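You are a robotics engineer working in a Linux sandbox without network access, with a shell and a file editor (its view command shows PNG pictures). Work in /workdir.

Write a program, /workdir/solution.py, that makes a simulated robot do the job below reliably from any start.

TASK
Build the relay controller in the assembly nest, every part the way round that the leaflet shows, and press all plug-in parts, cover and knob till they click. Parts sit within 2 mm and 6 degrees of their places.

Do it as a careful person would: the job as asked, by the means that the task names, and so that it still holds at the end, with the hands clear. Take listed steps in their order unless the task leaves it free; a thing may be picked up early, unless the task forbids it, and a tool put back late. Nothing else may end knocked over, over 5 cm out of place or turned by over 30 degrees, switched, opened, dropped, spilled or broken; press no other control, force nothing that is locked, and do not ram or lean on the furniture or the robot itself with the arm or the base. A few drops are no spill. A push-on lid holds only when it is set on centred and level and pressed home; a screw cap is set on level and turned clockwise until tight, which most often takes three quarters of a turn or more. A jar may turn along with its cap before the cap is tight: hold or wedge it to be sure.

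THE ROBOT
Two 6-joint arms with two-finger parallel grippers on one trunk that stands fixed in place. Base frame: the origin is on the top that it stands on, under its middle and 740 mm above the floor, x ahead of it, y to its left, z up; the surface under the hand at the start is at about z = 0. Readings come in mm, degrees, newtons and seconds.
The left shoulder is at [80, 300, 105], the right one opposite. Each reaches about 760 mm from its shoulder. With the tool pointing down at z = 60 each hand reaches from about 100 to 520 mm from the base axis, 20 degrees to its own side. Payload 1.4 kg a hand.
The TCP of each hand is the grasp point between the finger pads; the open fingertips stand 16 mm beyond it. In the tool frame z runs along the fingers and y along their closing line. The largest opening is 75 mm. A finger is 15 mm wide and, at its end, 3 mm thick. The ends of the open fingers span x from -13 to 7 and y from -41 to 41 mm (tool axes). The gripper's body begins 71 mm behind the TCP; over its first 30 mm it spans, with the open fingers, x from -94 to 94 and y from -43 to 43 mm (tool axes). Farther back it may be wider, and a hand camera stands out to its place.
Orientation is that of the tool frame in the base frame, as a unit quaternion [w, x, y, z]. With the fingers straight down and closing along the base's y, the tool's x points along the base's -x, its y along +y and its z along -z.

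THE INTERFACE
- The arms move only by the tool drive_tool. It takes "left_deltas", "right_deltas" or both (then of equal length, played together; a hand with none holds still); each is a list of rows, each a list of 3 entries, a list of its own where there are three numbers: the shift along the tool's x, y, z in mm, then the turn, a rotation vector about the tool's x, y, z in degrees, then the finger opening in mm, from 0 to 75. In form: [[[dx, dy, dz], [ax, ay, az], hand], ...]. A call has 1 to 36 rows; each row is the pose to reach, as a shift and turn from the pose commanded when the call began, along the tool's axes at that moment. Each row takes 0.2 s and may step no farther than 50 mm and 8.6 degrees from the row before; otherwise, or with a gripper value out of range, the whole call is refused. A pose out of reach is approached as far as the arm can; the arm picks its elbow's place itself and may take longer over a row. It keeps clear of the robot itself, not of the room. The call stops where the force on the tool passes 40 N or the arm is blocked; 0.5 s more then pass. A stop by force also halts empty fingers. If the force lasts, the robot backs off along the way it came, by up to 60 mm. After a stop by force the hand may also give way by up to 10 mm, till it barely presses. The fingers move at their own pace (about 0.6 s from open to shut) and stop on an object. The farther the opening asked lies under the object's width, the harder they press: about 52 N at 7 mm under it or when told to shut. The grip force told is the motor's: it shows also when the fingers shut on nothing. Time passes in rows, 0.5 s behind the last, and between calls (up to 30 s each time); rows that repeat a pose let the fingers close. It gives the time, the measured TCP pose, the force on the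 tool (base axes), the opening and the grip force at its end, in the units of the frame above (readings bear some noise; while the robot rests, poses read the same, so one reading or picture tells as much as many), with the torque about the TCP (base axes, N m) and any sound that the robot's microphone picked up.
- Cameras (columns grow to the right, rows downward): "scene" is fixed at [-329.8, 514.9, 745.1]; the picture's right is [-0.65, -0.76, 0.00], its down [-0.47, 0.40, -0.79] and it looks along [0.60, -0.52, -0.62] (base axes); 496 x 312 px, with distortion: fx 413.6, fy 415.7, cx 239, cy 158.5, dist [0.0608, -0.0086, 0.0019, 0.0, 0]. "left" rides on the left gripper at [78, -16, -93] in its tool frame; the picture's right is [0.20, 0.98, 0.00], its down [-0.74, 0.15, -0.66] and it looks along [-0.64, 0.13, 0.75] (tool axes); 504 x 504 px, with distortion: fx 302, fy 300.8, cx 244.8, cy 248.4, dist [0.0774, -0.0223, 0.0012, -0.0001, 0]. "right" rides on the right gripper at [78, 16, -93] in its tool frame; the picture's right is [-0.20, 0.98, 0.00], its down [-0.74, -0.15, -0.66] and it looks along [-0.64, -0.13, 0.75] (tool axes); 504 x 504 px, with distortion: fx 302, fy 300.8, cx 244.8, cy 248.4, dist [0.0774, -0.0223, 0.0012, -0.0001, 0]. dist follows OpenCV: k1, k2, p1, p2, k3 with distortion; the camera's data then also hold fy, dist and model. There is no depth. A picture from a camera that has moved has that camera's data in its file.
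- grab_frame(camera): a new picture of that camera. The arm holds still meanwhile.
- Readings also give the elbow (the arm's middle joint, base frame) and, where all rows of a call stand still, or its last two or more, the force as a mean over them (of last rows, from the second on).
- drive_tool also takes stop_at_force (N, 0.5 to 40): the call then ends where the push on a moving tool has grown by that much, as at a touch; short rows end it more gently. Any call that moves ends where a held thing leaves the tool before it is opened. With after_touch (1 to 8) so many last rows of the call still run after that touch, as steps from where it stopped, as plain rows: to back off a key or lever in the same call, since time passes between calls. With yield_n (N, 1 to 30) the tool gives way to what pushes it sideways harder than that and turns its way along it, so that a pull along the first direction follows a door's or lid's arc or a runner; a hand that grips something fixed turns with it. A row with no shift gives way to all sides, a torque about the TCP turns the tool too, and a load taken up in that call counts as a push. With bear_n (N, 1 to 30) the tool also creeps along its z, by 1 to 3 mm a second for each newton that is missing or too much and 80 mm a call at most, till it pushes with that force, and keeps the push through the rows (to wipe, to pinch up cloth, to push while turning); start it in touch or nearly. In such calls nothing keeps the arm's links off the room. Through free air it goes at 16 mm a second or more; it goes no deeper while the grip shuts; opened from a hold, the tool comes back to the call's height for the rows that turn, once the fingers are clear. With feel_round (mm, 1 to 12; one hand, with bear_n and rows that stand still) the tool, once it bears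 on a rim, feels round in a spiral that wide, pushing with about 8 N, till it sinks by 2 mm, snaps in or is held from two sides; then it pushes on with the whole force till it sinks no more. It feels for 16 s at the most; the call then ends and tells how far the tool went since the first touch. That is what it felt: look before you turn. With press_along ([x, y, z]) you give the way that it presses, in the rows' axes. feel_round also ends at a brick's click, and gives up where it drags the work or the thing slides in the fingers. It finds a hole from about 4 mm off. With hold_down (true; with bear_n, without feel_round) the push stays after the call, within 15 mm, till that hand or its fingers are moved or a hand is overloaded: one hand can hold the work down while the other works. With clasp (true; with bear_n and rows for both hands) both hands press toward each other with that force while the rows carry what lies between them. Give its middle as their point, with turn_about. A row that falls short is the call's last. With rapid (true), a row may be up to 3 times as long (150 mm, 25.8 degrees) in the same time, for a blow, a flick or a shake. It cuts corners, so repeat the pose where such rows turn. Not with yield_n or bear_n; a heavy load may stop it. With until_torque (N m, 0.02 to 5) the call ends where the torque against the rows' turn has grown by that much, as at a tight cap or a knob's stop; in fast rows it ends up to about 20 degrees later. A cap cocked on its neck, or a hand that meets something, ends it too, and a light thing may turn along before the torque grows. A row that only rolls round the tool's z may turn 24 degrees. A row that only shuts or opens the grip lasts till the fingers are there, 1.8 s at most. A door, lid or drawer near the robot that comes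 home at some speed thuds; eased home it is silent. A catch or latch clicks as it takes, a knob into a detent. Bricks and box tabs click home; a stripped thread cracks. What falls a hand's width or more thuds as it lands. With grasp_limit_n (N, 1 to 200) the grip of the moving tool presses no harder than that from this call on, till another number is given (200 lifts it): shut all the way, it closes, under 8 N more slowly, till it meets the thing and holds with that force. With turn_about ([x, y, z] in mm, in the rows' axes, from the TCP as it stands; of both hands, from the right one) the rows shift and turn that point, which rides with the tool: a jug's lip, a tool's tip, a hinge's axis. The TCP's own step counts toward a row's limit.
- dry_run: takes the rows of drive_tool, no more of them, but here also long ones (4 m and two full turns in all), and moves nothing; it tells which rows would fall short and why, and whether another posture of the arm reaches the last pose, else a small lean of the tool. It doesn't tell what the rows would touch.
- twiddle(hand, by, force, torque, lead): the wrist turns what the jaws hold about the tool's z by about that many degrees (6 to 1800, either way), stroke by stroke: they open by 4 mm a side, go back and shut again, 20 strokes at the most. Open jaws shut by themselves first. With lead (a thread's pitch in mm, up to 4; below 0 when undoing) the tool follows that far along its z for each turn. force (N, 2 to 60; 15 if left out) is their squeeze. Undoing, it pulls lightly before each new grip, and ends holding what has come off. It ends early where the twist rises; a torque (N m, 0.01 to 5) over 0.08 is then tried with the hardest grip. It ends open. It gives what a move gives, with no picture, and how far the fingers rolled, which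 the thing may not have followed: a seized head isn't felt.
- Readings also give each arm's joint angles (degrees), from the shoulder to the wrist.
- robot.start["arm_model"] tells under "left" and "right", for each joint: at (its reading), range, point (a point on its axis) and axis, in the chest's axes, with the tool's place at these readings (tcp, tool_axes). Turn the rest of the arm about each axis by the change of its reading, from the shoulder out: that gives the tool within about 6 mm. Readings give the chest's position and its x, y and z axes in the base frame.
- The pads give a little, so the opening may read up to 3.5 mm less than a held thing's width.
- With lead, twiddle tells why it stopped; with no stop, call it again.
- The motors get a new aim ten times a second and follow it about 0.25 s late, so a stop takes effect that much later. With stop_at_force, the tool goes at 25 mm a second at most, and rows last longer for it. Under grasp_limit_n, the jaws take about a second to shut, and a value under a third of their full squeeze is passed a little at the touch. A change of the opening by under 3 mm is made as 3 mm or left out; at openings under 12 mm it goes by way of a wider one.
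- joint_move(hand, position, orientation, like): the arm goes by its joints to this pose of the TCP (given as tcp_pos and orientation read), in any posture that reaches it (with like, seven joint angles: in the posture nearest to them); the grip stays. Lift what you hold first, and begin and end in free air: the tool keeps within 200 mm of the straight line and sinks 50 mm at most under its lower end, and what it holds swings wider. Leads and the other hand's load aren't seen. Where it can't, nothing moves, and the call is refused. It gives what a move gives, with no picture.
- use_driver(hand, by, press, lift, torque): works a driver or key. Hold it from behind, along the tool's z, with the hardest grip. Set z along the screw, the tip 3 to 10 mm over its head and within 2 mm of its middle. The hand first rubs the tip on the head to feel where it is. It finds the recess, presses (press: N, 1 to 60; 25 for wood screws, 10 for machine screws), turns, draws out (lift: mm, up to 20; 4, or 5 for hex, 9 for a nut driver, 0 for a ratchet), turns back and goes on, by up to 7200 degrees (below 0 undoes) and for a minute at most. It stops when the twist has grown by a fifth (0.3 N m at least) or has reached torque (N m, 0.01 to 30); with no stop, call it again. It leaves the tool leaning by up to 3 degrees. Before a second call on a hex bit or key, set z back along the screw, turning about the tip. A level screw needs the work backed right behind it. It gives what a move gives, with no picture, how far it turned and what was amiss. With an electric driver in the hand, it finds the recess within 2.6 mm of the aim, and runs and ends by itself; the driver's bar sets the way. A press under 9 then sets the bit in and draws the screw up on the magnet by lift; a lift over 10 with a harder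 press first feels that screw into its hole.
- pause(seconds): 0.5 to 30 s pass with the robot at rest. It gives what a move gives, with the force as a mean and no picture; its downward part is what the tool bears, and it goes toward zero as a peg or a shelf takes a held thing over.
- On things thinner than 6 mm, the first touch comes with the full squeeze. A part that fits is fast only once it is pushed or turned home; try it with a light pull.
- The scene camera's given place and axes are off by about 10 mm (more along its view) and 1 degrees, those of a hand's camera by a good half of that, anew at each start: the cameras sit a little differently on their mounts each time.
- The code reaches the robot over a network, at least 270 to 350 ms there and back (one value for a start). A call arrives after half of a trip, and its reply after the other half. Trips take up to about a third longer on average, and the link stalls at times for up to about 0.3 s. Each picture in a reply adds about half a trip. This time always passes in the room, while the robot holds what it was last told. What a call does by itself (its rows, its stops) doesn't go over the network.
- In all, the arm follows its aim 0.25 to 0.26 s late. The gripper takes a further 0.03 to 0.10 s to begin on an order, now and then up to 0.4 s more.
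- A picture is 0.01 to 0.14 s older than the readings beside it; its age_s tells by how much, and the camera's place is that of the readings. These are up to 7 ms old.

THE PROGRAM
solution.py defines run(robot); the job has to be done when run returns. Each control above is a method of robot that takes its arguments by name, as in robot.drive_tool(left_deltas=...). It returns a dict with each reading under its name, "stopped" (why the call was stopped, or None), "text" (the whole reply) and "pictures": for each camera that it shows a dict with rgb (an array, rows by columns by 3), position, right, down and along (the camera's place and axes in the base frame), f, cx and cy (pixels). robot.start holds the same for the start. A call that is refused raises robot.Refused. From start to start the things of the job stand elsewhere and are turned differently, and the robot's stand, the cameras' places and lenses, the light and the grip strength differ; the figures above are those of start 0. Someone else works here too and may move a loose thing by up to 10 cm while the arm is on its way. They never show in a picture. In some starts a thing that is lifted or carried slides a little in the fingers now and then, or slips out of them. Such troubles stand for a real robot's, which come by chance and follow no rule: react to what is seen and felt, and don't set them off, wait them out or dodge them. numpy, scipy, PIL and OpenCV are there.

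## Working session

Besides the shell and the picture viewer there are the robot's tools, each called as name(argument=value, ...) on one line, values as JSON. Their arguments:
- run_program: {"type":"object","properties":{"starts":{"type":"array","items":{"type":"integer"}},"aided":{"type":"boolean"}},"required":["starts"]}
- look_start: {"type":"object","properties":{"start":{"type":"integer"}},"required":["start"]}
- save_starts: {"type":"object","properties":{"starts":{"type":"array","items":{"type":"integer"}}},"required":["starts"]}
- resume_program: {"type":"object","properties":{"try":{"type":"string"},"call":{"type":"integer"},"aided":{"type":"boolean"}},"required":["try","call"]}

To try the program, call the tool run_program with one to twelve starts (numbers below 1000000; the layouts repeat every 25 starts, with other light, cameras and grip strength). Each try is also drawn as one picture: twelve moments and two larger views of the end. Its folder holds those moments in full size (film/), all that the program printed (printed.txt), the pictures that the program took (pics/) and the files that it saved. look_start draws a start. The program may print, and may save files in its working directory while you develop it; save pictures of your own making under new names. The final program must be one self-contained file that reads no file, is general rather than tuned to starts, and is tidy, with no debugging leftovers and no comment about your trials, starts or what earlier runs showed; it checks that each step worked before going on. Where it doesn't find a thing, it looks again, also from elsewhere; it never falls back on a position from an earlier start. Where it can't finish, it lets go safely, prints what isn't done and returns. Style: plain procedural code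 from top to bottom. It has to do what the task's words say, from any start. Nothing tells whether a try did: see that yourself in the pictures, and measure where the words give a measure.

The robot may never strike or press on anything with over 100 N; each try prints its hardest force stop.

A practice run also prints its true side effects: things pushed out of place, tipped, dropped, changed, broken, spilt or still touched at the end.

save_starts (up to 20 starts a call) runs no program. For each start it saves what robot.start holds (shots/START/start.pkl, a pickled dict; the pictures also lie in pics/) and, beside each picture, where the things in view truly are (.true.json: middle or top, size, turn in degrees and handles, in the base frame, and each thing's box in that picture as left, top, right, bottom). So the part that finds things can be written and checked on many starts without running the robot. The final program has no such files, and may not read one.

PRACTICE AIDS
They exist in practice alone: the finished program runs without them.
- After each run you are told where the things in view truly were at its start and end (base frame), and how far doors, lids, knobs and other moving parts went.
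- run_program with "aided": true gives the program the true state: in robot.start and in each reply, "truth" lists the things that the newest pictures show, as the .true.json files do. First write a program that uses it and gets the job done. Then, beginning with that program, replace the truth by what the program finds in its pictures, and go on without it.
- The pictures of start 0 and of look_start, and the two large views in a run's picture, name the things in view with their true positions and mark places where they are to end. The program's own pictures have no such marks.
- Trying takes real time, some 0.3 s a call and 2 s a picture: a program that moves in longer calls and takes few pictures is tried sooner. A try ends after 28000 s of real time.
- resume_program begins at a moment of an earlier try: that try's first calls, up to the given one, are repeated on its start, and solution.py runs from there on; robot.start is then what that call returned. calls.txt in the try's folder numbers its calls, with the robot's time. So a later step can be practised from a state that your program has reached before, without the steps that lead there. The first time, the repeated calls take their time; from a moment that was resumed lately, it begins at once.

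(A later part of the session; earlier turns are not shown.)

```bash
cd /workdir; cat src/80_planning.py src/85_handling.py src/35_bulk.py
```

```text
# ---------------------------------------------------------------- planning grasps
# A grasp is a dict: the tool's pose in the thing's frame, the width between the jaws, and a cost.

def pinches(aims, closing, width, angles, cost=0):
    """Grasps that put the pads on some points, close along x (0) or y (1) and lean by some angles from the top."""
    return [dict(tool=shift(*aim) @ yawed(90 - 90 * closing) @ pitched(angle) @ yawed(flip) @ DOWN @ shift(z=-11), width=width,
                 cost=cost + 0.3 * np.hypot(*aim[:2])) for aim in aims for angle in angles for flip in (0, 180)]


def toppler_grasps(kind):
    """Grasps of the top, with which the part can be built in, then of the middle and of the foot, then from top to foot."""
    half, top = SHAPES[kind]["half"], SHAPES[kind]["corners"][-1, 2]
    grasps = [grasp for closing in (1, 0)
              for z, angles, cost in [(top - 3.5, range(-36, 37, 9), 0), (top - 1.5, range(-36, 37, 9), 10),
                                      (top - 11, range(0, 360, 15), 0), (0.4 * top - 3.8, range(0, 360, 15), 3)]
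              for grasp in pinches([(0, 0, z)], closing, 2 * half[closing], angles, cost + 25 * (1 - closing))]
    return grasps + [dict(grasp, tool=shift(0, 10 if kind == "fuse" else 6.5, top / 2) @ hinge(0, np.pi / 2) @ grasp["tool"])
                     for grasp in pinches([(0, 0, 0)], 1, top, range(0, 360, 15), 80)]


LEANS = range(-60, 61, 10)
GRASPS = {kind: toppler_grasps(kind) for kind in TOPPLERS}
GRASPS.update(
    base=pinches([(x, 0, 7.5) for x in (0, -35, 35, -70, 70, -93, 93)], 1, 56, LEANS),
    board=pinches([(14.4, 0, 18)], 1, 27.4, LEANS) + pinches([(-88, 0, 11)], 1, 32, LEANS) + pinches([(88, 0, 11)], 1, 25, LEANS),
    cover=pinches([(x, 0, z) for x, z in ((0, 25), (-35, 25), (35, 25), (-64, 29), (64, 29), (-94, 8), (94, 8))], 1, 56, LEANS),
    display=pinches([(0, 0, 9.5)], 1, 44, LEANS) + pinches([(0, 0, 9.5), (0, -14, 9.5), (0, 14, 11)], 0, 40, LEANS, 10),
    knob=[dict(grasp, tool=yawed(yaw) @ grasp["tool"]) for yaw in range(0, 180, 20) for grasp in pinches([(0, 0, 10)], 1, 19.5, LEANS)])
HOVER = 32
KEEP_FREE = make_bulk([box(130, 50, (0, 50))], 500)


def lean_of(T):
    """Degrees by which the tool leans from straight down."""
    return np.degrees(np.arccos(np.clip(-T[2, 2], -1, 1)))


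def strain(hand, T, gap, table, ways):
    """How awkward it is for the tool to be at T and at some poses on its way there; None where it can't be."""
    if lean_of(T) > 66:
        return None
    postures = [joints_for(hand, P, 3) for P in [T] + ways]
    if any(q is None for q in postures):
        return None
    room = min(leeway(gripper_bulks(hand, P, gap), table, 4) for P in [T] + ways)
    links, gripper = link_bulks(true_chain(hand, postures[0])), gripper_bulks(hand, T, gap)
    if (room < 0.9 or leeway(links[2:], table) < 5 or leeway(gripper, table_of(links[:2])) < 8
            or leeway(gripper + links, table_of([(PILLARS[OTHER[hand]], np.eye(4))])) < 15):
        return None
    return 0.6 * lean_of(T) + 2 * max(0, 15 - min(map(spare, postures))) + 3 * (4 - room)


def ways_to_take(thing, T, hands=tuple(SIDE)):
    """The ways in which a thing at T can be taken, the best first: grasps with their hand and opening."""
    table, own = surroundings([thing]), table_of([(SHAPES[thing["kind"]]["bulk"], np.eye(4))])
    ways = []
    for grasp, hand in itertools.product(GRASPS[thing["kind"]], hands):
        tool = T @ grasp["tool"]
        if lean_of(tool) > 66 or joints_for(hand, tool @ shift(z=-2), 2) is None:
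            continue
        for back, extra in [(0, 13), (2, 13), (0, 7), (2, 7), (3.5, 10)]:
            local = grasp["tool"] @ shift(z=-back)
            if leeway(gripper_bulks(hand, T @ local, grasp["width"] + extra)[:4], table, 2) > 0.9:
                cost = strain(hand, T @ local, grasp["width"] + extra, table, [T @ local @ shift(z=-HOVER), raised(T @ local, 25)])
                if cost is not None and leeway(gripper_bulks(hand, local, grasp["width"] + 2), own) > 0.2:
                    ways.append(dict(grasp, tool=local, hand=hand, opening=grasp["width"] + extra,
                                     cost=grasp["cost"] + cost + 2 * back + 13 - extra + NOW["chance"].uniform(0, NOW["doubt"])))
                break
    return sorted(ways, key=lambda way: way["cost"])


def way_held(hand):
    thing = NOW["held"][hand]
    return dict(hand=hand, tool=inverse(thing["grip"]), width=thing["width"], cost=0, held=True)


def placing_strain(thing, way, T, height):
    """The strain of lowering a thing that is held in some way to T, from some height, and of letting go of it there."""
    tool = T @ way["tool"]
    return strain(way["hand"], tool, way["width"] + 6, surroundings([thing]), [raised(tool, height), tool @ shift(z=-20)])


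def seating_strain(thing, way, seat, height):
    """The strain of building a thing in, or None if it can't be built in as it is held."""
    tool, pads, lenient = seat @ way["tool"], moved(way["tool"], np.array([0, 0, 11])), "held" in way
    if lean_of(tool) > 38 + 8 * lenient or np.hypot(*pads[:2]) > 37 + 8 * lenient:
        return None
    room = leeway(gripper_bulks(way["hand"], tool, way["width"] - 3)[:4], surroundings([thing]), 4)
    cost = placing_strain(thing, way, seat, height) if room > 1.8 - 1.5 * lenient else None
    return cost if cost is None else cost + 8 * (4 - room)


MEETING_PLACES = [(290, 0, 190), (240, 0, 220), (300, 70, 170), (300, -70, 170), (340, 0, 240)]


def meeting(thing, giving, taking):
    """Where a thing can pass from one hand to the other, or None."""
    giver, taker = giving["hand"], taking["hand"]
    for back in (0, 12, HOVER):
        if leeway(gripper_bulks(taker, taking["tool"] @ shift(z=-back), taking["width"] + 10),
                  table_of(gripper_bulks(giver, giving["tool"], giving["width"])), 6) < (2.5 if "held" in giving else 4):
            return None
    options = []
    for place, stance in itertools.product(MEETING_PLACES, STANCES):
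        T = pose(stance[:3, :3] @ taking["tool"][:3, :3].T, place)
        if lean_of(T @ giving["tool"]) < 105:
            postures = [unchain(giver, T @ giving["tool"]), unchain(taker, T @ taking["tool"])]
            if all(q is not None and spare(q) > 6 for q in postures):
                options.append((-min(25, *map(spare, postures)) + 0.01 * stride(postures[0], PARKINGS[0]), len(options), T))
    table = surroundings([thing], 20)
    for _, _, T in sorted(options)[:25]:
        postures = [(way["hand"], joints_for(way["hand"], T @ way["tool"] @ shift(z=-back), 4))
                    for way in (giving, taking) for back in (0, HOVER + 5)]
        if all(q is not None and arm_leeways(hand, q, table).min() > 20 for hand, q in postures):
            links = [link_bulks(true_chain(hand, q)) for hand, q in postures[::2]]
            if min(leeway(links[k], table_of(arm_bulks(*postures[2 - 2 * k]))) for k in (0, 1)) > 25:
                return T
    return None


def plan_carry(thing, ways, seat, height):
    """One of some ways to hold a thing that gets it into its seat, and where and how to pass it on if that is needed."""
    direct = [(way["cost"] + cost, k) for k, way in enumerate(ways) for cost in [seating_strain(thing, way, seat, height)] if cost is not None]
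    if direct:
        return ways[min(direct)[1]], None, None
    ways = [way for way in ways if way["cost"] < 75]
    if thing["kind"] not in TOPPLERS or not ways:
        return None
    takers = [dict(grasp, hand=hand, opening=grasp["width"] + 10) for grasp in GRASPS[thing["kind"]][:36] for hand in SIDE]
    takers = [dict(way, cost=way["cost"] + cost + NOW["chance"].uniform(0, NOW["doubt"] / 2))
              for way in takers for cost in [seating_strain(thing, way, seat, height)] if cost is not None]
    pairs = [(giving, taking) for giving in ways for taking in takers if giving["hand"] != taking["hand"]]
    for giving, taking in sorted(pairs, key=lambda pair: pair[0]["cost"] + 2 * pair[1]["cost"])[:400]:
        place = meeting(thing, giving, taking)
        if place is not None:
            return giving, place, taking
    return None


def free_places(thing, rest):
    """Poses in which a thing could rest on the mat, clear of the nest and of everything else; the handiest first."""
    shape, nest = SHAPES[thing["kind"]], NOW["things"]["nest"]["pose"]
    table = np.vstack([surroundings([thing], -100), table_of([(KEEP_FREE, nest)])])
    places = []
    for x, y, yaw in NOW["chance"].uniform((170, -450, 0), (560, 450, 360), (700, 3)):
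        T = shift(x, y) @ yawed(yaw) @ shift(*-moved(rest, shape["middle"])[:2]) @ rest
        room = leeway([(shape["bulk"], T)], table, 50)
        if room > 14 and (np.abs(moved(inverse(nest), T[:3, 3])[:2]) < (450, 240)).all():
            places.append((abs(x - 330) + 0.5 * abs(y) - 6 * room, len(places), T))
    return [T for _, _, T in sorted(places)]


def plan_move(thing, ways, seat, height):
    """One of some ways to hold a thing and a free place to lay it: one from which it can go to its seat, if possible."""
    fallback, tested = None, 0
    for T in free_places(thing, min(RESTS[thing["kind"]], key=lambda rest: lean_of(rest @ ways[0]["tool"]) - 30 * (rest[2, 0] != 0))):
        way = next((way for way in ways if placing_strain(thing, way, T, 25) is not None), None)
        if way:
            fallback, tested = fallback or (way, T), tested + 1
            if plan_carry(thing, ways_to_take(thing, T), seat, height):
                return way, T
        if tested > 12:
            break
    return fallback


def top_of(thing):
    """The spot on a thing to press on."""
    shape, T = SHAPES[thing["kind"]], thing["pose"]
    spot = {"board": (14.4, 0, 26.3), "display": (0, 11, 20.3)}.get(thing["kind"])
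    return moved(T, np.array(spot)) if spot else np.append(middle_of(thing)[:2], moved(T, shape["corners"])[:, 2].max())


def plan_touch(thing, spot, step, leans):
    """The best hand and tool pose that put the shut fingertips on a spot of a thing and can then go some step, or None."""
    table, own = surroundings([thing]), table_of([(SHAPES[thing["kind"]]["bulk"], thing["pose"])])
    options = []
    for hand, lean, bearing, roll in itertools.product(SIDE, leans, (0, -20, 20, -50, 50, -90, 90, 180), range(0, 360, 30)):
        heading = np.degrees(np.arctan2(spot[1] - 300 * SIDE[hand], spot[0] - 60))
        T = shift(*spot) @ yawed(heading + bearing) @ pitched(-lean) @ yawed(roll) @ DOWN @ shift(z=-16)
        q = unchain(hand, T)
        if q is not None and spare(q) > -3:
            options.append((0.5 * lean + 2 * max(0, 15 - spare(q)) + NOW["chance"].uniform(0, 1 + NOW["doubt"]), hand, T))
    for _, hand, T in sorted(options, key=lambda option: option[0]):
        tools = [raised(T, 3), raised(T, 20), shift(*step) @ raised(T, 3)]
        postures = [joints_for(hand, tool, 1) for tool in tools]
        if (all(q is not None and arm_leeways(hand, q, table, 5, 0).min() > 3 for q in postures)
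                and leeway(gripper_bulks(hand, raised(T, 7), 0), own) > 0):
            return hand, T
    return None


def plan_drag(thing):
    """A hand, a pose of its shut fingertips on a thing, and a step that drags the thing toward the open mat; or None."""
    bulk, T, table = SHAPES[thing["kind"]]["bulk"], thing["pose"], surroundings([thing], -100)
    room, steps = leeways([(bulk, T)], table, 6), []
    for angle, length in itertools.product(np.radians(range(0, 360, 20)), (40, 75)):
        step = length * np.array([np.cos(angle), np.sin(angle), 0])
        if all((leeways([(bulk, shift(*step * part) @ T)], table, 6) > room - 1).all() for part in (0.25, 0.5, 0.75, 1)):
            reach = min(np.linalg.norm((middle_of(thing) + step)[:2] - (80, 300 * side)) for side in (-1, 1))
            steps.append((abs(reach - 350) - leeway([(bulk, shift(*step) @ T)], table, 70) + NOW["chance"].uniform(0, NOW["doubt"]), step))
    for _, step in sorted(steps, key=lambda option: option[0])[:8]:
        touch = plan_touch(thing, top_of(thing) - 3 * unit(step), step, (0, 15, 30, 42, 50, 56, 62, 68, 75))
        if touch:
            return *touch, step
    return None
# ---------------------------------------------------------------- handling

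FINGERTIPS = np.array([(0, 0, 16.0)])


def follow_hands():
    for hand, thing in NOW["held"].items():
        thing["pose"] = tool_pose(hand) @ thing["grip"]


def sight(thing, picture, spread=(2.5, 2.5, 1.5, 1, 1, 2)):
    """A thing's pose as one picture shows it, and the share of its edges that were found."""
    follow_hands()
    T, quality, _ = fit(views_of(thing["name"], [picture]), SHAPES[thing["kind"]], thing["pose"], spread, (7, 4, 2.5, 1.4, 0.8))
    return T, quality


def sight_held(hand, picture):
    """Learns from the hand's own picture how a thing sits between its fingers, even if it has slid."""
    thing, pads = held_by(hand), tool_pose(hand, picture["joints"]) @ shift(z=10)
    follow_hands()
    views, shape, widths = views_of(thing["name"], [picture]), SHAPES[thing["kind"]], (7, 4, 2.5, 1.4, 0.8)
    expected = pads @ shift(z=-10) @ thing["grip"]
    T, best, _ = fit(views, shape, expected, (2, 0.6, 2, 0.7, 0.5, 0.7), widths, pads)
    for attempt in range(1 if best > 0.72 else 12):
        slid = twist(NOW["chance"].normal(size=6) * (4, 0, 4, 0, 0.15, 0) * (attempt > 0))
        other, quality, _ = fit(views, shape, pads @ slid @ inverse(pads) @ expected, (3, 0.6, 3, 2, 5, 2), widths, pads)
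        if quality > best + 0.05 or quality > best and apart(other, expected)[1] > 5:
            T, best = other, quality
    say("   held q %.2f" % best, np.round(untwist(inverse(pads) @ T @ inverse(expected) @ pads) * [1, 1, 1, 57, 57, 57], 1))
    if best < 0.35:
        raise Trouble(f"the {thing['name']} doesn't sit between the fingers as it should")
    thing["grip"] = shift(z=10) @ inverse(pads) @ T
    follow_hands()


def held_by(hand):
    """The thing that a hand holds. If it has slipped out, it is thought to lie below the hand."""
    thing = NOW["held"][hand]
    if NOW["gap"][hand] < 0.5 * thing["width"]:
        T, table = tool_pose(hand) @ thing["grip"], surroundings()
        del NOW["held"][hand]
        if T[2, 2] < 0.9:
            T = shift(*T[:3, 3]) @ RESTS[thing["kind"]][0]
        while leeway([(SHAPES[thing["kind"]]["bulk"], T)], table) > 0.5:
            T = raised(T, -1)
        record(thing["name"], T)
        raise Trouble(f"the {thing['name']} slipped out of the fingers")
    return thing


def reach(hand, T, opening=None):
    """Goes through free air to a tool pose."""
    q = joints_for(hand, T, 0)
    if q is None:
        raise Trouble(f"the {hand} arm can't reach that far")
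    if stride(q, NOW["joints"][hand]) > 40:
        travel(hand, q, opening)
    else:
        glide(hand, T, opening=opening)


def close_on(thing, way):
    """Brings the open fingers round a thing, by sight, and closes them; gives its pose in the tool frame."""
    hand, T = way["hand"], thing["pose"]
    for _ in range(3):
        reach(hand, T @ way["tool"] @ shift(z=-HOVER), way["opening"])
        T, quality = sight(thing, snap(hand), (4, 4, 4, 0.7, 0.7, 0.7) if "grip" in thing else (2.5, 2.5, 1, 0.7, 0.7, 1.5))
        off = untwist(inverse(tool_pose(hand) @ shift(z=HOVER)) @ T @ way["tool"])
        say("   hover q %.2f" % quality, np.round(off * [1, 1, 1, 57, 57, 57], 1))
        if quality < 0.4:
            raise Trouble(f"the {thing['name']} isn't where it was")
        if np.linalg.norm(off[:2]) < 7:
            break
    tool = T @ way["tool"]
    settle(hand, tool @ shift(z=-19), FINGERTIPS, 1.8, tool[:3, 2])
    for short in (0, 3.5):
        glide(hand, tool @ shift(z=-short), 7)
        if 2 < apart(tool @ shift(z=-short), tool_pose(hand))[0] < 6:
            glide(hand, tool @ shift(z=-short))
        off = untwist(inverse(tool) @ tool_pose(hand))
        if off[2] < -6 or abs(off[0]) > 4.5:
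            break
        set_jaws(hand, 0, grasp_limit_n=45)
        say("   closed", np.round(off * [1, 1, 1, 57, 57, 57], 1), NOW["gap"][hand], way["width"])
        if -4 < NOW["gap"][hand] - way["width"] < 1:
            return shift(-off[0], 0, -off[2]) @ inverse(way["tool"])
        if "grip" not in thing:
            break
        set_jaws(hand, way["opening"])
    draw_back(hand, way["opening"], HOVER)
    raise Trouble(f"the fingers missed the {thing['name']}")


def draw_back(hand, opening, distance):
    set_jaws(hand, opening)
    glide(hand, tool_pose(hand) @ shift(z=-distance))


def take(thing, way):
    """Picks a thing up."""
    hand = way["hand"]
    grip = close_on(thing, way)
    NOW["held"][hand] = record(thing["name"], thing["pose"])
    NOW["held"][hand].update(grip=grip, width=way["width"])
    glide(hand, raised(tool_pose(hand), 25))
    sight_held(hand, snap(hand))


def pass_on(giver, place, taking):
    """Passes the held thing to the other hand."""
    thing = held_by(giver)
    reach(giver, place @ inverse(thing["grip"]))
    sight_held(giver, snap(giver))
    grip = close_on(thing, taking)
    opening = thing["width"] + 12
    thing.update(grip=grip, width=taking["width"])
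    NOW["held"] = {taking["hand"]: thing}
    draw_back(giver, opening, HOVER)
    sight_held(taking["hand"], snap(taking["hand"]))


def let_go(hand, T):
    """Opens the fingers and draws them back; the thing is thought to stay at T."""
    thing = NOW["held"].pop(hand)
    placed = record(thing["name"], T)
    draw_back(hand, thing["width"] + 7, 20)
    return placed


def lay_down(hand, T):
    reach(hand, raised(T, 25) @ inverse(held_by(hand)["grip"]))
    sight_held(hand, snap(hand))
    glide(hand, raised(T, -1) @ inverse(held_by(hand)["grip"]), 6)
    let_go(hand, T)


def drag(thing, hand, T, step):
    """Presses on a thing with the shut fingertips and pulls it along."""
    reach(hand, raised(T, 20), 0)
    seen, quality = sight(thing, snap(hand))
    if quality < 0.3:
        raise Trouble(f"the {thing['name']} isn't where it was")
    T = shift(*(seen - thing["pose"])[:3] @ np.append(SHAPES[thing["kind"]]["middle"], 1)) @ T
    settle(hand, raised(T, 9), FINGERTIPS, 2)
    glide(hand, T, 4)
    rows = line_rows(hand, shift(*step) @ tool_pose(hand), 5)
    rows = [(rows[0], force) for force in (2, 4, 6, 8)] + [(q, 8) for q in rows] + [(rows[-1], force) for force in (8, 5, 2, 0)]
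    send({hand: [q + force * bend(hand, q, FINGERTIPS[0]) for q, force in rows]})
    record(thing["name"], shift(*0.85 * step) @ thing["pose"])
    glide(hand, tool_pose(hand) @ shift(z=-20) @ shift(*inverse(T)[:3, 2] * 15))
# ---------------------------------------------------------------- keeping clear
# What moves is a list of (bulk, pose). What it must keep clear of is a table of planes, 12 for each convex solid.

LINKS = [(frame, make_bulk([cloud], 45, 8)) for frame, cloud in [
    (0, box(40, 40, (-90, 35))), (1, box(33, 40, (-33, 297))), (2, box(33, 38, 33) + box((-90, -30), 33, (30, 70))),
    (2, box((-90, -30), 36, (30, 275))), (3, box((-98, 35), 33, (20, 105))), (4, box(32, 32, (-30, 60)))]]
FIXTURES = make_bulk([box((14, 86), span(300 * side, 100), (0, 22)) for side in (-1, 1)]
                     + [drum(0, 0, 54, (0, 75), 10), drum(0, 0, 34, (0, 900), 8)], 200, 3)
PILLARS = {hand: make_bulk([drum(60, 300 * side, 60, (0, 420), 10)], 200) for hand, side in SIDE.items()}
FLOOR = make_bulk([box(2000, 2000, (-100, 0))], 4000)
WALL = make_bulk([box(2000, (100, 200), 2000)], 4000)
MARK = make_bulk([box((-125, -111), 10, (7, 9))])
RAIL = make_bulk([box((-94, 7), 43, (-84, -64)), box((-80, 2), 43, (-102, -84))], 18, 3)
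MOTOR = make_bulk([drum(-44, 0, 31, (-170, -100), 10)], 25, 4)
LENS = make_bulk([box(12, 12, (-28, 2))], 10, 3)
STALK = make_bulk([box((-16, 78), 6, (-122, -104))], 15, 3)


def finger_bulks(side):
    sections = [[(x, side * y, z) for x in (back, 6.7) for y in (inner, outer)] for z, back, inner, outer in FINGER + [(-74, -94, 4.5, 25)]]
    clouds = [a + b for a, b in zip(sections, sections[1:])]
    return make_bulk(clouds[:3], 4), make_bulk([clouds[3], clouds[4], clouds[5] + clouds[6]], 12, 1)


FINGERS = [(bulk, side) for side in (-1, 1) for bulk in finger_bulks(side)]


def link_bulks(frames):
    return [(bulk, frames[frame]) for frame, bulk in LINKS]


def gripper_bulks(hand, T, gap):
    """The four pieces of the fingers, then the rest of a gripper whose tool is at T."""
    return ([(bulk, T @ shift(y=side * gap / 2)) for bulk, side in FINGERS]
            + [(RAIL, T), (MOTOR, T), (LENS, T @ camera_seat(hand)), (STALK, T @ shift(y=-10 * SIDE[hand]))])


def held_bulks(hand, T):
    thing = NOW["held"].get(hand)
    return [(SHAPES[thing["kind"]]["bulk"], T @ thing["grip"])] if thing else []


def arm_bulks(hand, q, gap=None):
    frames = true_chain(hand, q)
    return gripper_bulks(hand, frames[-1], NOW["gap"][hand] if gap is None else gap) + held_bulks(hand, frames[-1]) + link_bulks(frames)


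def table_of(placed):
    return np.vstack([bulk["planes"] @ inverse(T) for bulk, T in placed])


def surroundings(skip=(), floor=0):
    """The table of the mat, the robot's fixed parts, the wall behind the leaflet and all things at rest but those to skip."""
    things = [t for t in NOW["things"].values() if not any(t is other for other in [*skip, *NOW["held"].values()])]
    return table_of([(FLOOR, shift(z=floor)), (FIXTURES, np.eye(4))] + [(SHAPES[t["kind"]]["bulk"], t["pose"]) for t in things]
                    + [(WALL, t["pose"]) for t in things if t["kind"] == "leaflet"])


def leeways(movers, table, most=30.0):
    """For each solid of a table, about how near the movers come to it, up to most."""
    gaps = np.full(len(table), float(most))
    for bulk, T in movers:
        near = np.flatnonzero((table @ (T @ bulk["middle"])).max(1) < bulk["radius"] + most)
        if len(near):
            gaps[near] = np.minimum(gaps[near], (table[near] @ T @ bulk["skin"]).max(1).min(1) - bulk["padding"])
    return gaps


def leeway(movers, table, most=30.0):
    return leeways(movers, table, most).min()


def arm_leeways(hand, q, table, most=30.0, gap=None):
    """leeways() of a whole arm, with those of its hand from its own shoulder and upper arm at the end."""
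    movers = arm_bulks(hand, q, gap)
    return np.append(leeways(movers[:-6] + movers[-4:], table, most), leeways(movers[:-6], table_of(movers[-6:-4]), most))
```

```bash
cd /workdir; cat src/70_finding.py src/50_calibration.py; cat exp/full.py
```

```text
# ---------------------------------------------------------------- finding things
# A thing is a dict: its name, kind and pose, the pose in which it would rest at the origin, whether it lies
# flat on the mat, its grip (its pose in the tool frame) while it is held, and whether it is built in.

PARTS = ["base", "board", "yellow relay", "teal relay", "second yellow relay", "fuse", "display", "cover", "knob",
         "orange plug", "green plug"]
LARGE = ("nest", "tray", "board", "cover", "base")
SURVEY = np.radians([[0, -22, 110, 80, 90, 0], [-15, -25, 120, 75, 120, -110], [-35, -35, 110, 80, 75, 60],
                     [-10, -20, 95, 80, 80, 75], [-10, -10, 80, 80, 55, 110], [-5, -30, 115, 80, 45, 90]])


def kind_of(name):
    return name.replace("second ", "")


def middle_of(thing):
    return moved(thing["pose"], SHAPES[thing["kind"]]["middle"])


def record(name, T, sightings=(), flat=False):
    """Notes a thing at a new place, with what some views told of it."""
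    kind = kind_of(name)
    rest = max(RESTS[kind], key=lambda rest: rest[2, :3] @ T[2, :3])
    thing = NOW["things"][name] = dict(name=name, kind=kind, pose=T, rest=rest, flat=flat, built=False)
    NOW["sightings"] += [dict(s, thing=thing) for s in sightings if s["found"] > 0.55 * s["sought"] and s["found"] > 15]
    return thing


def views_of(names, pictures):
    """Views in which all but the named thing or things make up the scene."""
    scene = [(SHAPES[t["kind"]], t["pose"]) for t in NOW["things"].values() if t["name"] not in np.atleast_1d(names)]
    views = []
    for picture in pictures:
        hands = [(finger_shape(gap), tool_pose(hand, q)) for hand, (q, gap) in picture["hands"].items()]
        hands += [(PALM, tool_pose(OTHER[picture["hand"]]))] * bool(NOW["held"])
        views.append((picture, camera_pose(picture), scene + hands))
    return views


def showing(pictures, point, margin=10):
    """Those pictures in which a point may show."""
    kept = []
    for picture in pictures:
        seen = moved(inverse(camera_pose(picture)), point)
        column, row = project(picture, seen).astype(int)
        if seen[2] > 30 and margin <= min(column, row) and max(column, row) < 504 - margin and not picture["robot"][row, column]:
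            kept.append(picture)
    return kept


def hide_others(name, pictures):
    """Hides the known things, so that they aren't taken for the named one."""
    known = [(MARK if t["kind"] == "nest" and name not in LARGE else SHAPES[t["kind"]]["bulk"], t["pose"])
             for t in NOW["things"].values() if t["name"] != name and t["kind"] != "tray"]
    low = [(SHAPES[kind]["bulk"], NOW["things"][kind]["pose"]) for kind in ("nest", "tray") if kind in NOW["things"] and kind != name]
    for picture in pictures:
        picture["hidden"] = picture["robot"] | outline_mask(picture, known, 1)
        picture["ground"] = np.maximum(picture["odds"][..., 0], outline_mask(picture, low, 1) * np.uint8(200))


def variants(kind, T):
    """The poses in which a shape would have about the same outline as at T."""
    centre = pose(None, SHAPES[kind]["middle"])
    turns = [np.eye(4)] if kind in ("knob", "tray") else [np.eye(4), yawed(180)]
    if kind == "display":
        turns = [yawed(angle) for angle in (0, 90, 180, 270)]
    if kind in TOPPLERS:
        turns = [hinge(0, np.radians(angle)) @ turn for angle in range(0, 360, 180 if kind == "fuse" else 90)
                 for turn in turns[:1 if kind == "fuse" else 2]]
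    return [T @ centre @ turn @ inverse(centre) for turn in turns]


def gain(views, shape, T):
    """Square mm of the pictures that a shape at T explains better than what lies behind it, and all that it covers."""
    total, area, step = 0.0, 1e-6, shape["radius"] / 22
    grid = np.mgrid[-25:26, -25:26].reshape(2, -1).T
    grid = grid[np.linalg.norm(grid, axis=1) < 25] * step
    for picture, camera, others in views:
        back = inverse(camera)
        centre = moved(back @ T, shape["middle"])
        points = centre + grid @ Rotation.align_vectors([centre], [(0, 0, 1)])[0].as_matrix().T[:2]
        pixels = project(picture, points)
        column, row = pixels.round().astype(int).clip(0, 503).T
        shown = (pixels > 0).all(1) & (pixels < 503).all(1) & (points[:, 2] > 20) & ~picture["robot"][row, column]
        if shown.any():
            sights, odds = points[shown] / points[shown, 2:], picture["odds"][row[shown], column[shown]] / 255
            depth, paint, _, _ = cast([(shape, back @ T)], sights)
            behind, backdrop, _, _ = cast(overlapping(picture, [(s, back @ P) for s, P in others], pixels[shown]), sights)
            front = np.flatnonzero(depth < behind)
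            total += (odds[front, paint[front]] - odds[front, backdrop[front]]).sum() * step ** 2
            area += len(front) * step ** 2
    return total, area


def identify(name, pictures, seeds, spread=(4, 4, 3, 10, 10, 10)):
    """Fits every variant of some rough poses: (score, pose, quality, sightings) for each, the best first."""
    kind, views = kind_of(name), views_of(name, pictures)
    shape, results = SHAPES[kind], []
    for k, seed in enumerate(seeds):
        if any(mm < 4 and degrees < 15 for T in seeds[:k] for mm, degrees in (apart(T, V) for V in variants(kind, seed))):
            continue
        for start in variants(kind, seed):
            T, quality, sightings = fit(views, shape, start, spread, (5, 3, 1.8, 1.2, 0.8))
            edges = sum((s["found"] - 0.5 * s["sought"]) * s["seen"][2, 3] / 60 for s in sightings)
            results.append((gain(views, shape, T)[0] + edges, T, quality, sightings))
    return sorted(results, key=lambda result: -result[0])


def search(name, pictures, near=None):
    """The most likely pose of a thing in some pictures, or None."""
    hide_others(name, pictures)
    kind, rated = kind_of(name), [(0.5, None)]
    shape = SHAPES[kind]
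    for T, score in hunt(pictures, kind, near, (4, 4) if kind in LARGE else (8, 16), 3000 if near is None else 1500, 24)[:10]:
        middle = moved(T, shape["middle"])
        if score > 0.15 and all(np.linalg.norm(middle[:2] - miss[:2]) > 30 for missed, miss in NOW["misses"] if missed == name):
            better, area = gain(views_of(name, showing(pictures, middle)), shape, T)
            rated += [(score + better / area + 0.1, T)] * int(better > 0.05 * area)
    return max(rated, key=lambda r: r[0])[1]


def find_large(name, pictures):
    """Finds a large thing in single pictures, while the arms' errors are still unknown."""
    hide_others(name, pictures)
    found = []
    for picture in pictures:
        seeds = [T for T, score in hunt([picture], name, slack=(15, 3), tries=1500, keep=15)[:2] if score > 0.25]
        for seed in seeds:
            best = identify(name, [picture], [seed], (10, 10, 15, 3, 3, 4))[0]
            if best[2] > 0.75:
                found.append(best)
                break
    alike = [[r for r in found if apart(r[1], T)[0] < 70 and apart(r[1], T)[1] < 15] for _, T, _, _ in found]
    best = max(alike, key=lambda group: sum(r[3][0]["found"] for r in group), default=None)
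    if best:
        record(name, best[0][1], [r[3][0] for r in best], flat=True)


def find_leaflet(pictures):
    """The leaflet stands somewhere behind the nest, and faces it."""
    hide_others("leaflet", pictures)
    T = NOW["things"]["nest"]["pose"] @ shift(y=300)
    for reach in (140, 25):
        steps = np.linspace(-reach, reach, 15)
        poses = np.array([T @ shift(x, y) @ yawed(turn) for x in steps for y in steps for turn in steps[1::3] / 20])
        scores = likeness(pictures, SHAPES["leaflet"], poses)
        T = poses[scores.argmax()]
    record("leaflet", T)


def survey():
    """Looks all round from safe postures, learns the arms' errors and notes everything that shows."""
    for hand in SIDE:
        calibrate_seat(develop(NOW["robot"].start["pictures"][hand], hand))
        restate(hand)
    pictures = []
    for k, q in enumerate(SURVEY):
        send({hand: in_between(hand, [NOW["command"][hand], q]) for hand in SIDE}, 0 if k else 35)
        pictures += [snap(hand) for hand in SIDE]
    for picture in pictures[:2]:
        calibrate_seat(picture)
    study(pictures)


def study(pictures):
    for picture in pictures:
        cover_robot(picture)
    for name in LARGE:
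        find_large(name, pictures)
    calibrate(8)
    for picture in pictures:
        cover_robot(picture)
    for name in [name for name in LARGE if name in NOW["things"]]:
        old = NOW["things"][name]
        _, T, _, _ = identify(name, pictures, [old["pose"]])[0]
        NOW["sightings"] = [s for s in NOW["sightings"] if s["thing"] is not old]
        record(name, T, [s for view in views_of(name, pictures) for s in fit([view], SHAPES[name], T, (3, 3, 3, 1, 1, 1))[2]
                         if s["found"] > 0.7 * s["sought"]], flat=True)
    calibrate(5)
    find_leaflet(pictures)
    gather(["bin"] + PARTS, pictures)


def gather(names, pictures):
    """Notes those of the named things that are still missing where they most likely show."""
    for name in sorted(names, key=lambda name: name in ("display", "knob")):
        T = None if name in NOW["things"] else search(name, pictures)
        if T is not None:
            record(name, T)


def refresh(picture, skip=None):
    """Learns from the nest in a new picture, and follows the loose things that have been moved."""
    nest = NOW["things"]["nest"]
    for sighting in fit(views_of("nest", [picture]), SHAPES["nest"], nest["pose"], (4, 4, 4, 1, 1, 1))[2]:
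        if sighting["found"] > max(60, 0.7 * sighting["sought"]):
            NOW["sightings"].append(dict(sighting, thing=nest))
    for name, thing in list(NOW["things"].items()):
        loose = name in PARTS and name != skip and not thing["built"] and "grip" not in thing
        if loose and showing([picture], middle_of(thing), 30):
            shape = SHAPES[thing["kind"]]
            better, area = gain(views_of(name, [picture]), shape, thing["pose"])
            T = search(name, [picture], (middle_of(thing), 120)) if better < 0.1 * area and area > 100 else None
            if T is not None and np.linalg.norm(moved(T, shape["middle"]) - middle_of(thing)) > 8:
                record(name, T)


def same_pose(kind, A, B):
    if kind == "knob":
        return np.linalg.norm(A[:3, 3] - B[:3, 3]) < 5
    return any(mm < 6 and degrees < 25 for mm, degrees in [apart(A, B), apart(A, B @ yawed(180))][:2 if kind == "fuse" else 1])


def examine(name):
    """Looks at a thing closely, from several sides, till its pose is beyond doubt; tells whether it was found."""
    kind, pictures, sides, blanks = kind_of(name), [], [], 0
    shape = SHAPES[kind]
    for _ in range(6):
        thing = NOW["things"][name]
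        middle, top = middle_of(thing), thing["pose"][:3, 2] * (kind in TOPPLERS)

        def dislike(toward):
            likest = max([toward @ side for side in sides], default=0)
            return 400 * abs(toward[2] - (0.75 if sides else 0.9)) + 900 * max(0, likest - 0.65) - 200 * (toward @ top) * bool(sides)

        picture = look_at(middle, max(1.9 * shape["radius"], 150 if pictures else 190 + 50 * blanks), dislike)
        sides.append(unit(camera_pose(picture)[:3, 3] - middle))
        refresh(picture, name)
        for group in [pictures + [picture], [picture]][:1 + bool(pictures)]:
            seed = search(name, group, (middle, 125))
            results = identify(name, group, [thing["pose"]] + [seed] * (seed is not None))
            if any(s["view"] == len(group) - 1 and s["found"] > 0.42 * s["sought"] for s in results[0][3]):
                break
        else:
            say("  ", name, "blank %.2f" % results[0][2])
            blanks += 1
            if blanks > 1 + len(pictures):
                return False
            continue
        pictures = group
        score, T, quality, sightings = results[0]
        lead = score - max([r[0] for r in results if not same_pose(kind, r[1], T)], default=-1e3)
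        say("  ", name, len(pictures), picture["hand"], "q %.2f lead %.0f" % (quality, lead), T[:3, 3].round(1), T[2, :3].round(2))
        sure = quality > 0.5 and lead > 30 and len(pictures) > (name not in LARGE)
        thing = record(name, T, sightings if sure else [])
        if sure:
            free = leeway([(shape["bulk"], T)], surroundings([thing], -50)) > 2
            error = resting_error(thing)
            thing["flat"] = bool(free and abs(error[2]) < 4 and np.abs(error[3:]).max() < 0.1)
            calibrate()
            return True
    return False


def look_around(name):
    """Searches the mat, spot by spot, for a thing that is missing."""
    nest = NOW["things"]["nest"]["pose"]
    spots = moved(nest, np.array([(x, y, 0.0) for y in (0, -170, 150) for x in (0, 220, -220, 440, -440)]))
    for spot in spots[(spots[:, 0] > 30) & (np.linalg.norm(spots, axis=1) < 900)]:
        try:
            gather([name], [look_at(spot + NOW["chance"].normal(0, 25, 3) * (1, 1, 0), 280)])
        except Trouble:
            continue
        if name in NOW["things"]:
            return


def locate(name):
    """The named thing, with its pose just seen."""
    for _ in range(4):
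        if name not in NOW["things"]:
            look_around(name)
        if name in NOW["things"]:
            if examine(name):
                return NOW["things"][name]
            NOW["misses"].append((name, middle_of(NOW["things"].pop(name))))
    NOW["misses"].clear()
    raise Trouble(f"the {name} can't be found")
# ---------------------------------------------------------------- calibration
# The readings are off by degrees, so the arms' errors are learnt from every sighting of a thing at rest.

def first_guess_stiffness():
    own = np.concatenate([variances([2, 2, 2, 0.3, 0.3, 0.3]), np.radians([1.2, 2, 2, 2.5, 2, 1.5]) ** 2, (0.4 * SAG + 1e-5) ** 2,
                          variances([6, 6, 6, 0.45, 0.45, 0.45])])
    shared = np.diag(np.concatenate([variances([0, 0, 10, 1.2, 1.2, 0]), np.zeros(18)]))
    return np.linalg.inv(np.diag(np.tile(own, 2)) + np.kron(np.ones((2, 2)), shared))


def resting_error(thing):
    """How far a thing's middle lies above its height at rest, and how it is tilted."""
    rest, T, middle = thing["rest"], thing["pose"], SHAPES[thing["kind"]]["middle"]
    up = T[:3, :3] @ rest[2, :3]
    return np.array([0, 0, moved(T, middle)[2] - moved(rest, middle)[2], -up[1], up[0], 0])


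def calibrate(rounds=3):
    """Adjusts the arms' errors and the poses of the sighted things to all sightings so far."""
    sightings = NOW["sightings"]
    things = list({id(s["thing"]): s["thing"] for s in sightings if s["thing"]}.values())
    column = {id(thing): 48 + 6 * k for k, thing in enumerate(things)}
    guess = np.tile(np.concatenate([np.zeros(12), SAG, np.zeros(6)]), 2)
    for left in range(rounds - 1, -1, -1):
        matrix, vector = np.zeros((48 + 6 * len(things),) * 2), np.zeros(48 + 6 * len(things))
        matrix[:48, :48] = first_guess_stiffness()
        vector[:48] = matrix[:48, :48] @ (guess - np.concatenate([NOW["learnt"][hand] for hand in SIDE]))
        for thing in things:
            at = column[id(thing)] + np.arange(6)
            firmness = 1 / variances([300, 300, 0.3, 0.15, 0.15, 300] if thing["flat"] else [300, 300, 8, 20, 20, 300])
            matrix[at, at] += firmness
            vector[at] -= firmness * resting_error(thing)
        for sighting in sightings:
            hand, thing, seen = sighting["hand"], sighting["thing"], sighting["seen"]
            frames = true_chain(hand, sighting["joints"])
            camera = frames[-1] @ camera_seat(hand)
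            anchor = (thing["pose"] if thing else frames[-1]) @ inverse(sighting["local"])
            error = untwist(inverse(camera @ seen) @ anchor)
            into, from_camera = adjoint(inverse(anchor)), adjoint(inverse(seen))
            slopes = np.zeros((6, 30))
            slopes[:, SEAT] = -from_camera
            noise = np.diag(variances([0.15] * 6))
            at = (0 if hand == "left" else 24) + np.arange(24)
            if thing:
                axes = joint_axes(hand, frames)
                slopes[:, STAND] = -into
                slopes[:, OFFSETS] = -into @ np.hstack([np.cross(frames[:6, :3, 3], axes), axes]).T
                slopes[:, GIVE] = slopes[:, OFFSETS] * gravity_torques(hand, sighting["joints"])
                slopes[:, 24:] = into @ adjoint(pose(None, moved(thing["pose"], SHAPES[thing["kind"]]["middle"])))
                at = np.concatenate([at, column[id(thing)] + np.arange(6)])
                sight = np.concatenate([seen[:3, :3].T @ seen[:3, 3], np.zeros(3)]) * 0.5 / SHAPES[thing["kind"]]["radius"] ** 1.1
                noise += from_camera @ np.diag(variances([0.5, 0.5, 0.5, 0.1, 0.1, 0.1])) @ from_camera.T + np.outer(sight, sight)
            soften = np.linalg.inv(np.eye(6) + sighting["matrix"] @ noise)
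            firm, pull = soften @ sighting["matrix"], soften @ (sighting["vector"] - sighting["matrix"] @ error)
            sighting["misfit"] = pull @ np.linalg.solve(firm + 1e-6 * np.eye(6), pull)
            weight = 1 / (1 + sighting["misfit"] / (25 * 3 ** left))
            slopes = slopes[:, :len(at)]
            matrix[np.ix_(at, at)] += weight * slopes.T @ firm @ slopes
            vector[at] += weight * slopes.T @ pull
        step = np.linalg.solve(matrix, vector)
        for k, hand in enumerate(SIDE):
            NOW["learnt"][hand] = NOW["learnt"][hand] + step[24 * k:24 * k + 24]
        for thing in things:
            middle = pose(None, moved(thing["pose"], SHAPES[thing["kind"]]["middle"]))
            thing["pose"] = middle @ twist(step[column[id(thing)]:][:6]) @ inverse(middle) @ thing["pose"]


def calibrate_seat(picture):
    """Learns where the camera sits from the outline of the open fingers; tells whether they were found."""
    seat = camera_seat(picture["hand"])
    view = [(dict(picture, covered=np.zeros_like(picture["covered"])), np.eye(4), [])]
    best = (None, 0, [])
    for attempt in range(16):
        start = shift(*NOW["chance"].normal(0, 5 * (attempt > 0), 3)) @ inverse(seat)
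        result = fit(view, finger_shape(picture["hands"][picture["hand"]][1]), start, [10, 10, 10, 0.5, 0.5, 0.5], (12, 8, 5, 3, 1.5, 0.8), np.eye(4))
        best = max(best, result, key=lambda r: r[1])
        if best[1] > 0.78 and attempt > 1:
            break
    if best[1] > 0.6:
        NOW["sightings"].append(dict(best[2][0], thing=None))
        calibrate(5)
    return best[1]
class Capped(BaseException): pass
_send=send
def send(*a,**k):
    if NOW['reply']['t']>CAP: raise Capped()
    return _send(*a,**k)
CAP=1300
def run(robot):
    robot=Logged(robot)
    try:
        begin(robot); survey(); mark('survey')
        for name in PARTS:
            if not assemble(name):
                say('LEFT',name); break
        for hand in SIDE: travel(hand,PARKINGS[0])
    except Capped: say('CAPPED')
    except Exception: say(_tb.format_exc())
    mark('end')
```

```bash
cd /workdir; cat dev/brief.sh dev/w.sh dev/dbg.py dev/ed.py dev/logger.py build.sh
```

```text
#!/bin/bash
# brief.sh run [start] : key lines of the logs
for d in /workdir/runs/$(printf %03d $1)_start${2:-*}; do echo "== $d"; python3 - $d <<'P'
import sys,re
out=[];pecks=0;pushes=0
for l in open(sys.argv[1]+'/dbg.txt'):
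    l=re.sub(r' +',' ',l.strip()); w=l.split(' ',2)
    if len(w)<3 or not w[0].isdigit(): out.append('\n'+l[:150]); continue
    t=w[2]
    if t.startswith('## lined'): pecks+=1
    elif t.startswith('push 22') or t.startswith('push 8'): pushes+=1
    elif t.startswith('## built'): out.append('=> %s @%s/%ss pecks %d pushes %d\n'%(t[9:].split(' real')[0],w[0],w[1],pecks,pushes)); pecks=pushes=0
    elif t.startswith('move'): out.append('[%s %s]'%(w[0],'drag' if '(' in t and t.split('(')[0].rstrip().endswith(('[]','None')) else 'move '+' '.join(t.split('(')[0].split()[1:])))
    elif re.match('TROUBLE|stopped|LEFT|CAPPED|REFUSED|Traceback',t): out.append('{%s %s}'%(w[0],t.split(';')[0].replace('TROUBLE ','')[:90]))
    elif t.startswith('heard'): out.append(t[6:])
    elif 'blank' in t: out.append('blank')
print(' '+' '.join(out),'(pecks %d)'%pecks if pecks else '')
P
done
#!/bin/bash
# w.sh run start from to [pattern]
awk -v a=$3 -v b=$4 '$1>=a && $1<=b' /workdir/runs/$(printf %03d $1)_start$2/dbg.txt | grep -E "${5:-watch|push|stopped|heard|TROUBLE|lined}" | sed 's/  */ /g; s/real.*//; s/; the commanded.*//; s/np.float64//g; s/\[ /[/g' | cut -c1-150
from lib import *
import lib,pickle,time,sys
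from zoom import zoom,tile,load,frames
np.set_printoptions(precision=2,suppress=True,linewidth=200)
def overlay(pic,scene,cam=None,box=None,s=400,gamma=.8,ks=None,pad=10):
    cam=camera_pose(pic) if cam is None else cam; sc=[(m,inverse(cam)@T) for m,T in scene]
    SS=[edge_samples(pic,*sc[k],sc[:k]+sc[k+1:]) for k in (ks or range(len(sc)))]; SS=[S for S in SS if S is not None]
    if box is None:
        if SS: p=np.vstack([S['pixels'] for S in SS]); box=np.r_[p.min(0)-pad,p.max(0)+pad].astype(int)
        else: box=np.array([0,0,504,504])
    box=np.array(box)
    if s>50: s=s/max(box[2]-box[0],box[3]-box[1])
    im=zoom(pic['rgb'],[int(b) for b in box],s,gamma,grid=0)
    for S in SS:
        for p,h in zip((S['pixels']-box[:2]+.5)*s-.5,S['coloured']): cv2.circle(im,(int(p[0]*16),int(p[1]*16)),12,(255,0,255) if h else (0,255,255),-1,cv2.LINE_AA,4)
    return im
def label(im,t): cv2.putText(im,str(t),(3,14),0,.5,(255,0,0),1); return im
class Start:
    def __init__(s,L): s.start=L[0][2]
def replay(run,n,tags=None):
    """{tag: (state at the mark, pictures taken since the previous mark)}"""
    L=load(run,n); begin(Start(L)); out={}; raw=[]
    for name,k,r in L[1:]:
        if name=='grab_frame': raw.append((r['pictures'][k['camera']],k['camera'],dict(NOW['joints']),dict(NOW['gap'])))
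        elif name=='mark':
            if tags is None or k['tag'] in tags: out[k['tag']]=(r,raw)
            raw=[]
        elif isinstance(r,dict) and 'left_tcp_pos' in r: note(r)
    return out
def enter(state,raw=()):
    NOW.update(pickle.loads(pickle.dumps(state))); keep=dict(NOW['joints']),dict(NOW['gap']); P=[]
    for p,h,j,g in raw:
        NOW['joints'],NOW['gap']=j,g; P.append(develop(p,h))
    NOW['joints'],NOW['gap']=keep
    return P
def marks(run,n):
    """list of (tag, call, state, raw pictures since the previous mark)"""
    L=load(run,n); begin(Start(L)); out=[]; raw=[]
    for name,k,r in L[1:]:
        if name=='grab_frame': raw.append((r['pictures'][k['camera']],k['camera'],dict(NOW['joints']),dict(NOW['gap'])))
        elif name=='mark': out.append((k['tag'],k['call'],r,raw)); raw=[]
        elif isinstance(r,dict) and 'left_tcp_pos' in r: note(r)
    return out
def at(run,n,call,M={}):
    if (run,n) not in M: M.clear(); M[run,n]=marks(run,n)
    tag,c,st,raw=next(m for m in M[run,n] if m[1]>=call); return enter(st,raw)
def scene_of(*names): return [(SHAPES[NOW['things'][k]['kind']],NOW['things'][k]['pose']) for k in names]
def calls(run,n): return [x for x in load(run,n) if x[0] not in('mark','start')]
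def pic(L,i): return label(L[i-1][2]['pictures'][L[i-1][1]['camera']]['rgb'].copy(),i)
def last_pic(L,i):
    while L[i-1][0]!='grab_frame': i-=1
    return pic(L,i)
def asm(T=None):
    nest=NOW['things']['nest']['pose']; T=nest if T is None else T
    return [(SHAPES[t['kind']],T@inverse(nest)@t['pose']) for t in NOW['things'].values() if t['built'] or t['name']=='nest']
def held(): return [(SHAPES[t['kind']],t['pose']) for t in NOW['held'].values()]
def sub(f,a,b,n=1):
    p='/workdir/src/'+f; s=open(p).read(); assert a in s,(f,a); open(p,'w').write(s.replace(a,b) if n==0 else s.replace(a,b,n))
def between(f,a,b,new):
    p='/workdir/src/'+f; s=open(p).read(); i=s.index(a); j=s.index(b,i) if b else len(s); open(p,'w').write(s[:i]+new+s[j:])
# ---- development logging
import pickle as _pk, time as _tm, traceback as _tb
np.set_printoptions(precision=2,suppress=True,linewidth=200)
class Logged:
    def __init__(s,r): s.r=r; s.start=r.start; s.Refused=r.Refused; s.n=0; s.f=open('log.pkl','wb'); _pk.dump(('start',{},r.start),s.f); s.t0=_tm.time()
    def mark(s,tag):
        _pk.dump(('mark',dict(tag=tag,call=s.n),{k:v for k,v in NOW.items() if k!='robot'}),s.f); s.f.flush()
        say('##',tag,'real',round(_tm.time()-s.t0),'cpu',round(_tm.process_time()))
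    def __getattr__(s,name):
        def f(**k):
            try: r=getattr(s.r,name)(**k)
            except s.Refused as e:
                _pk.dump((name,k,str(e)),s.f); s.f.flush(); say('REFUSED',name,e); raise
            s.n+=1; _pk.dump((name,k,r),s.f); s.f.flush(); return r
        return f
def restore(robot,run,start,tag):
    f=open(f'/workdir/runs/{run:03d}_start{start}/log.pkl','rb')
    while True:
        n,k,r=_pk.load(f)
        if n=='mark' and k['tag']==tag: break
    NOW.clear(); NOW.update(r,robot=robot); robot.n=k['call']
_dbg=open('dbg.txt','w')
def say(*a): print('%4d %5.0f'%(NOW['robot'].n,NOW['reply']['t']),*a,file=_dbg,flush=True)
def mark(tag): NOW['robot'].mark(tag)
#!/bin/bash
# build.sh [experiment file]  -> lib.py (library only) and solution.py
cd /workdir
python - "$@" <<'P'
import glob,sys
lib='\n\n'.join(open(f).read() for f in sorted(glob.glob('src/*.py')))
open("dev/lib.py","w").write(lib+"\n\nLOUD=[]\ndef say(*a): LOUD and print(*a)\ndef mark(*a): pass\n")
import re
if sys.argv[1:]==['final']: lib=''.join(l for l in lib.splitlines(True) if not re.match(r'\s*(say|mark)\(',l))
if len(sys.argv)>1: open('solution.py','w').write(lib if sys.argv[1]=='final' else lib+'\n\n'+open('dev/logger.py').read()+'\n\n'+open(sys.argv[1]).read())
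P
```

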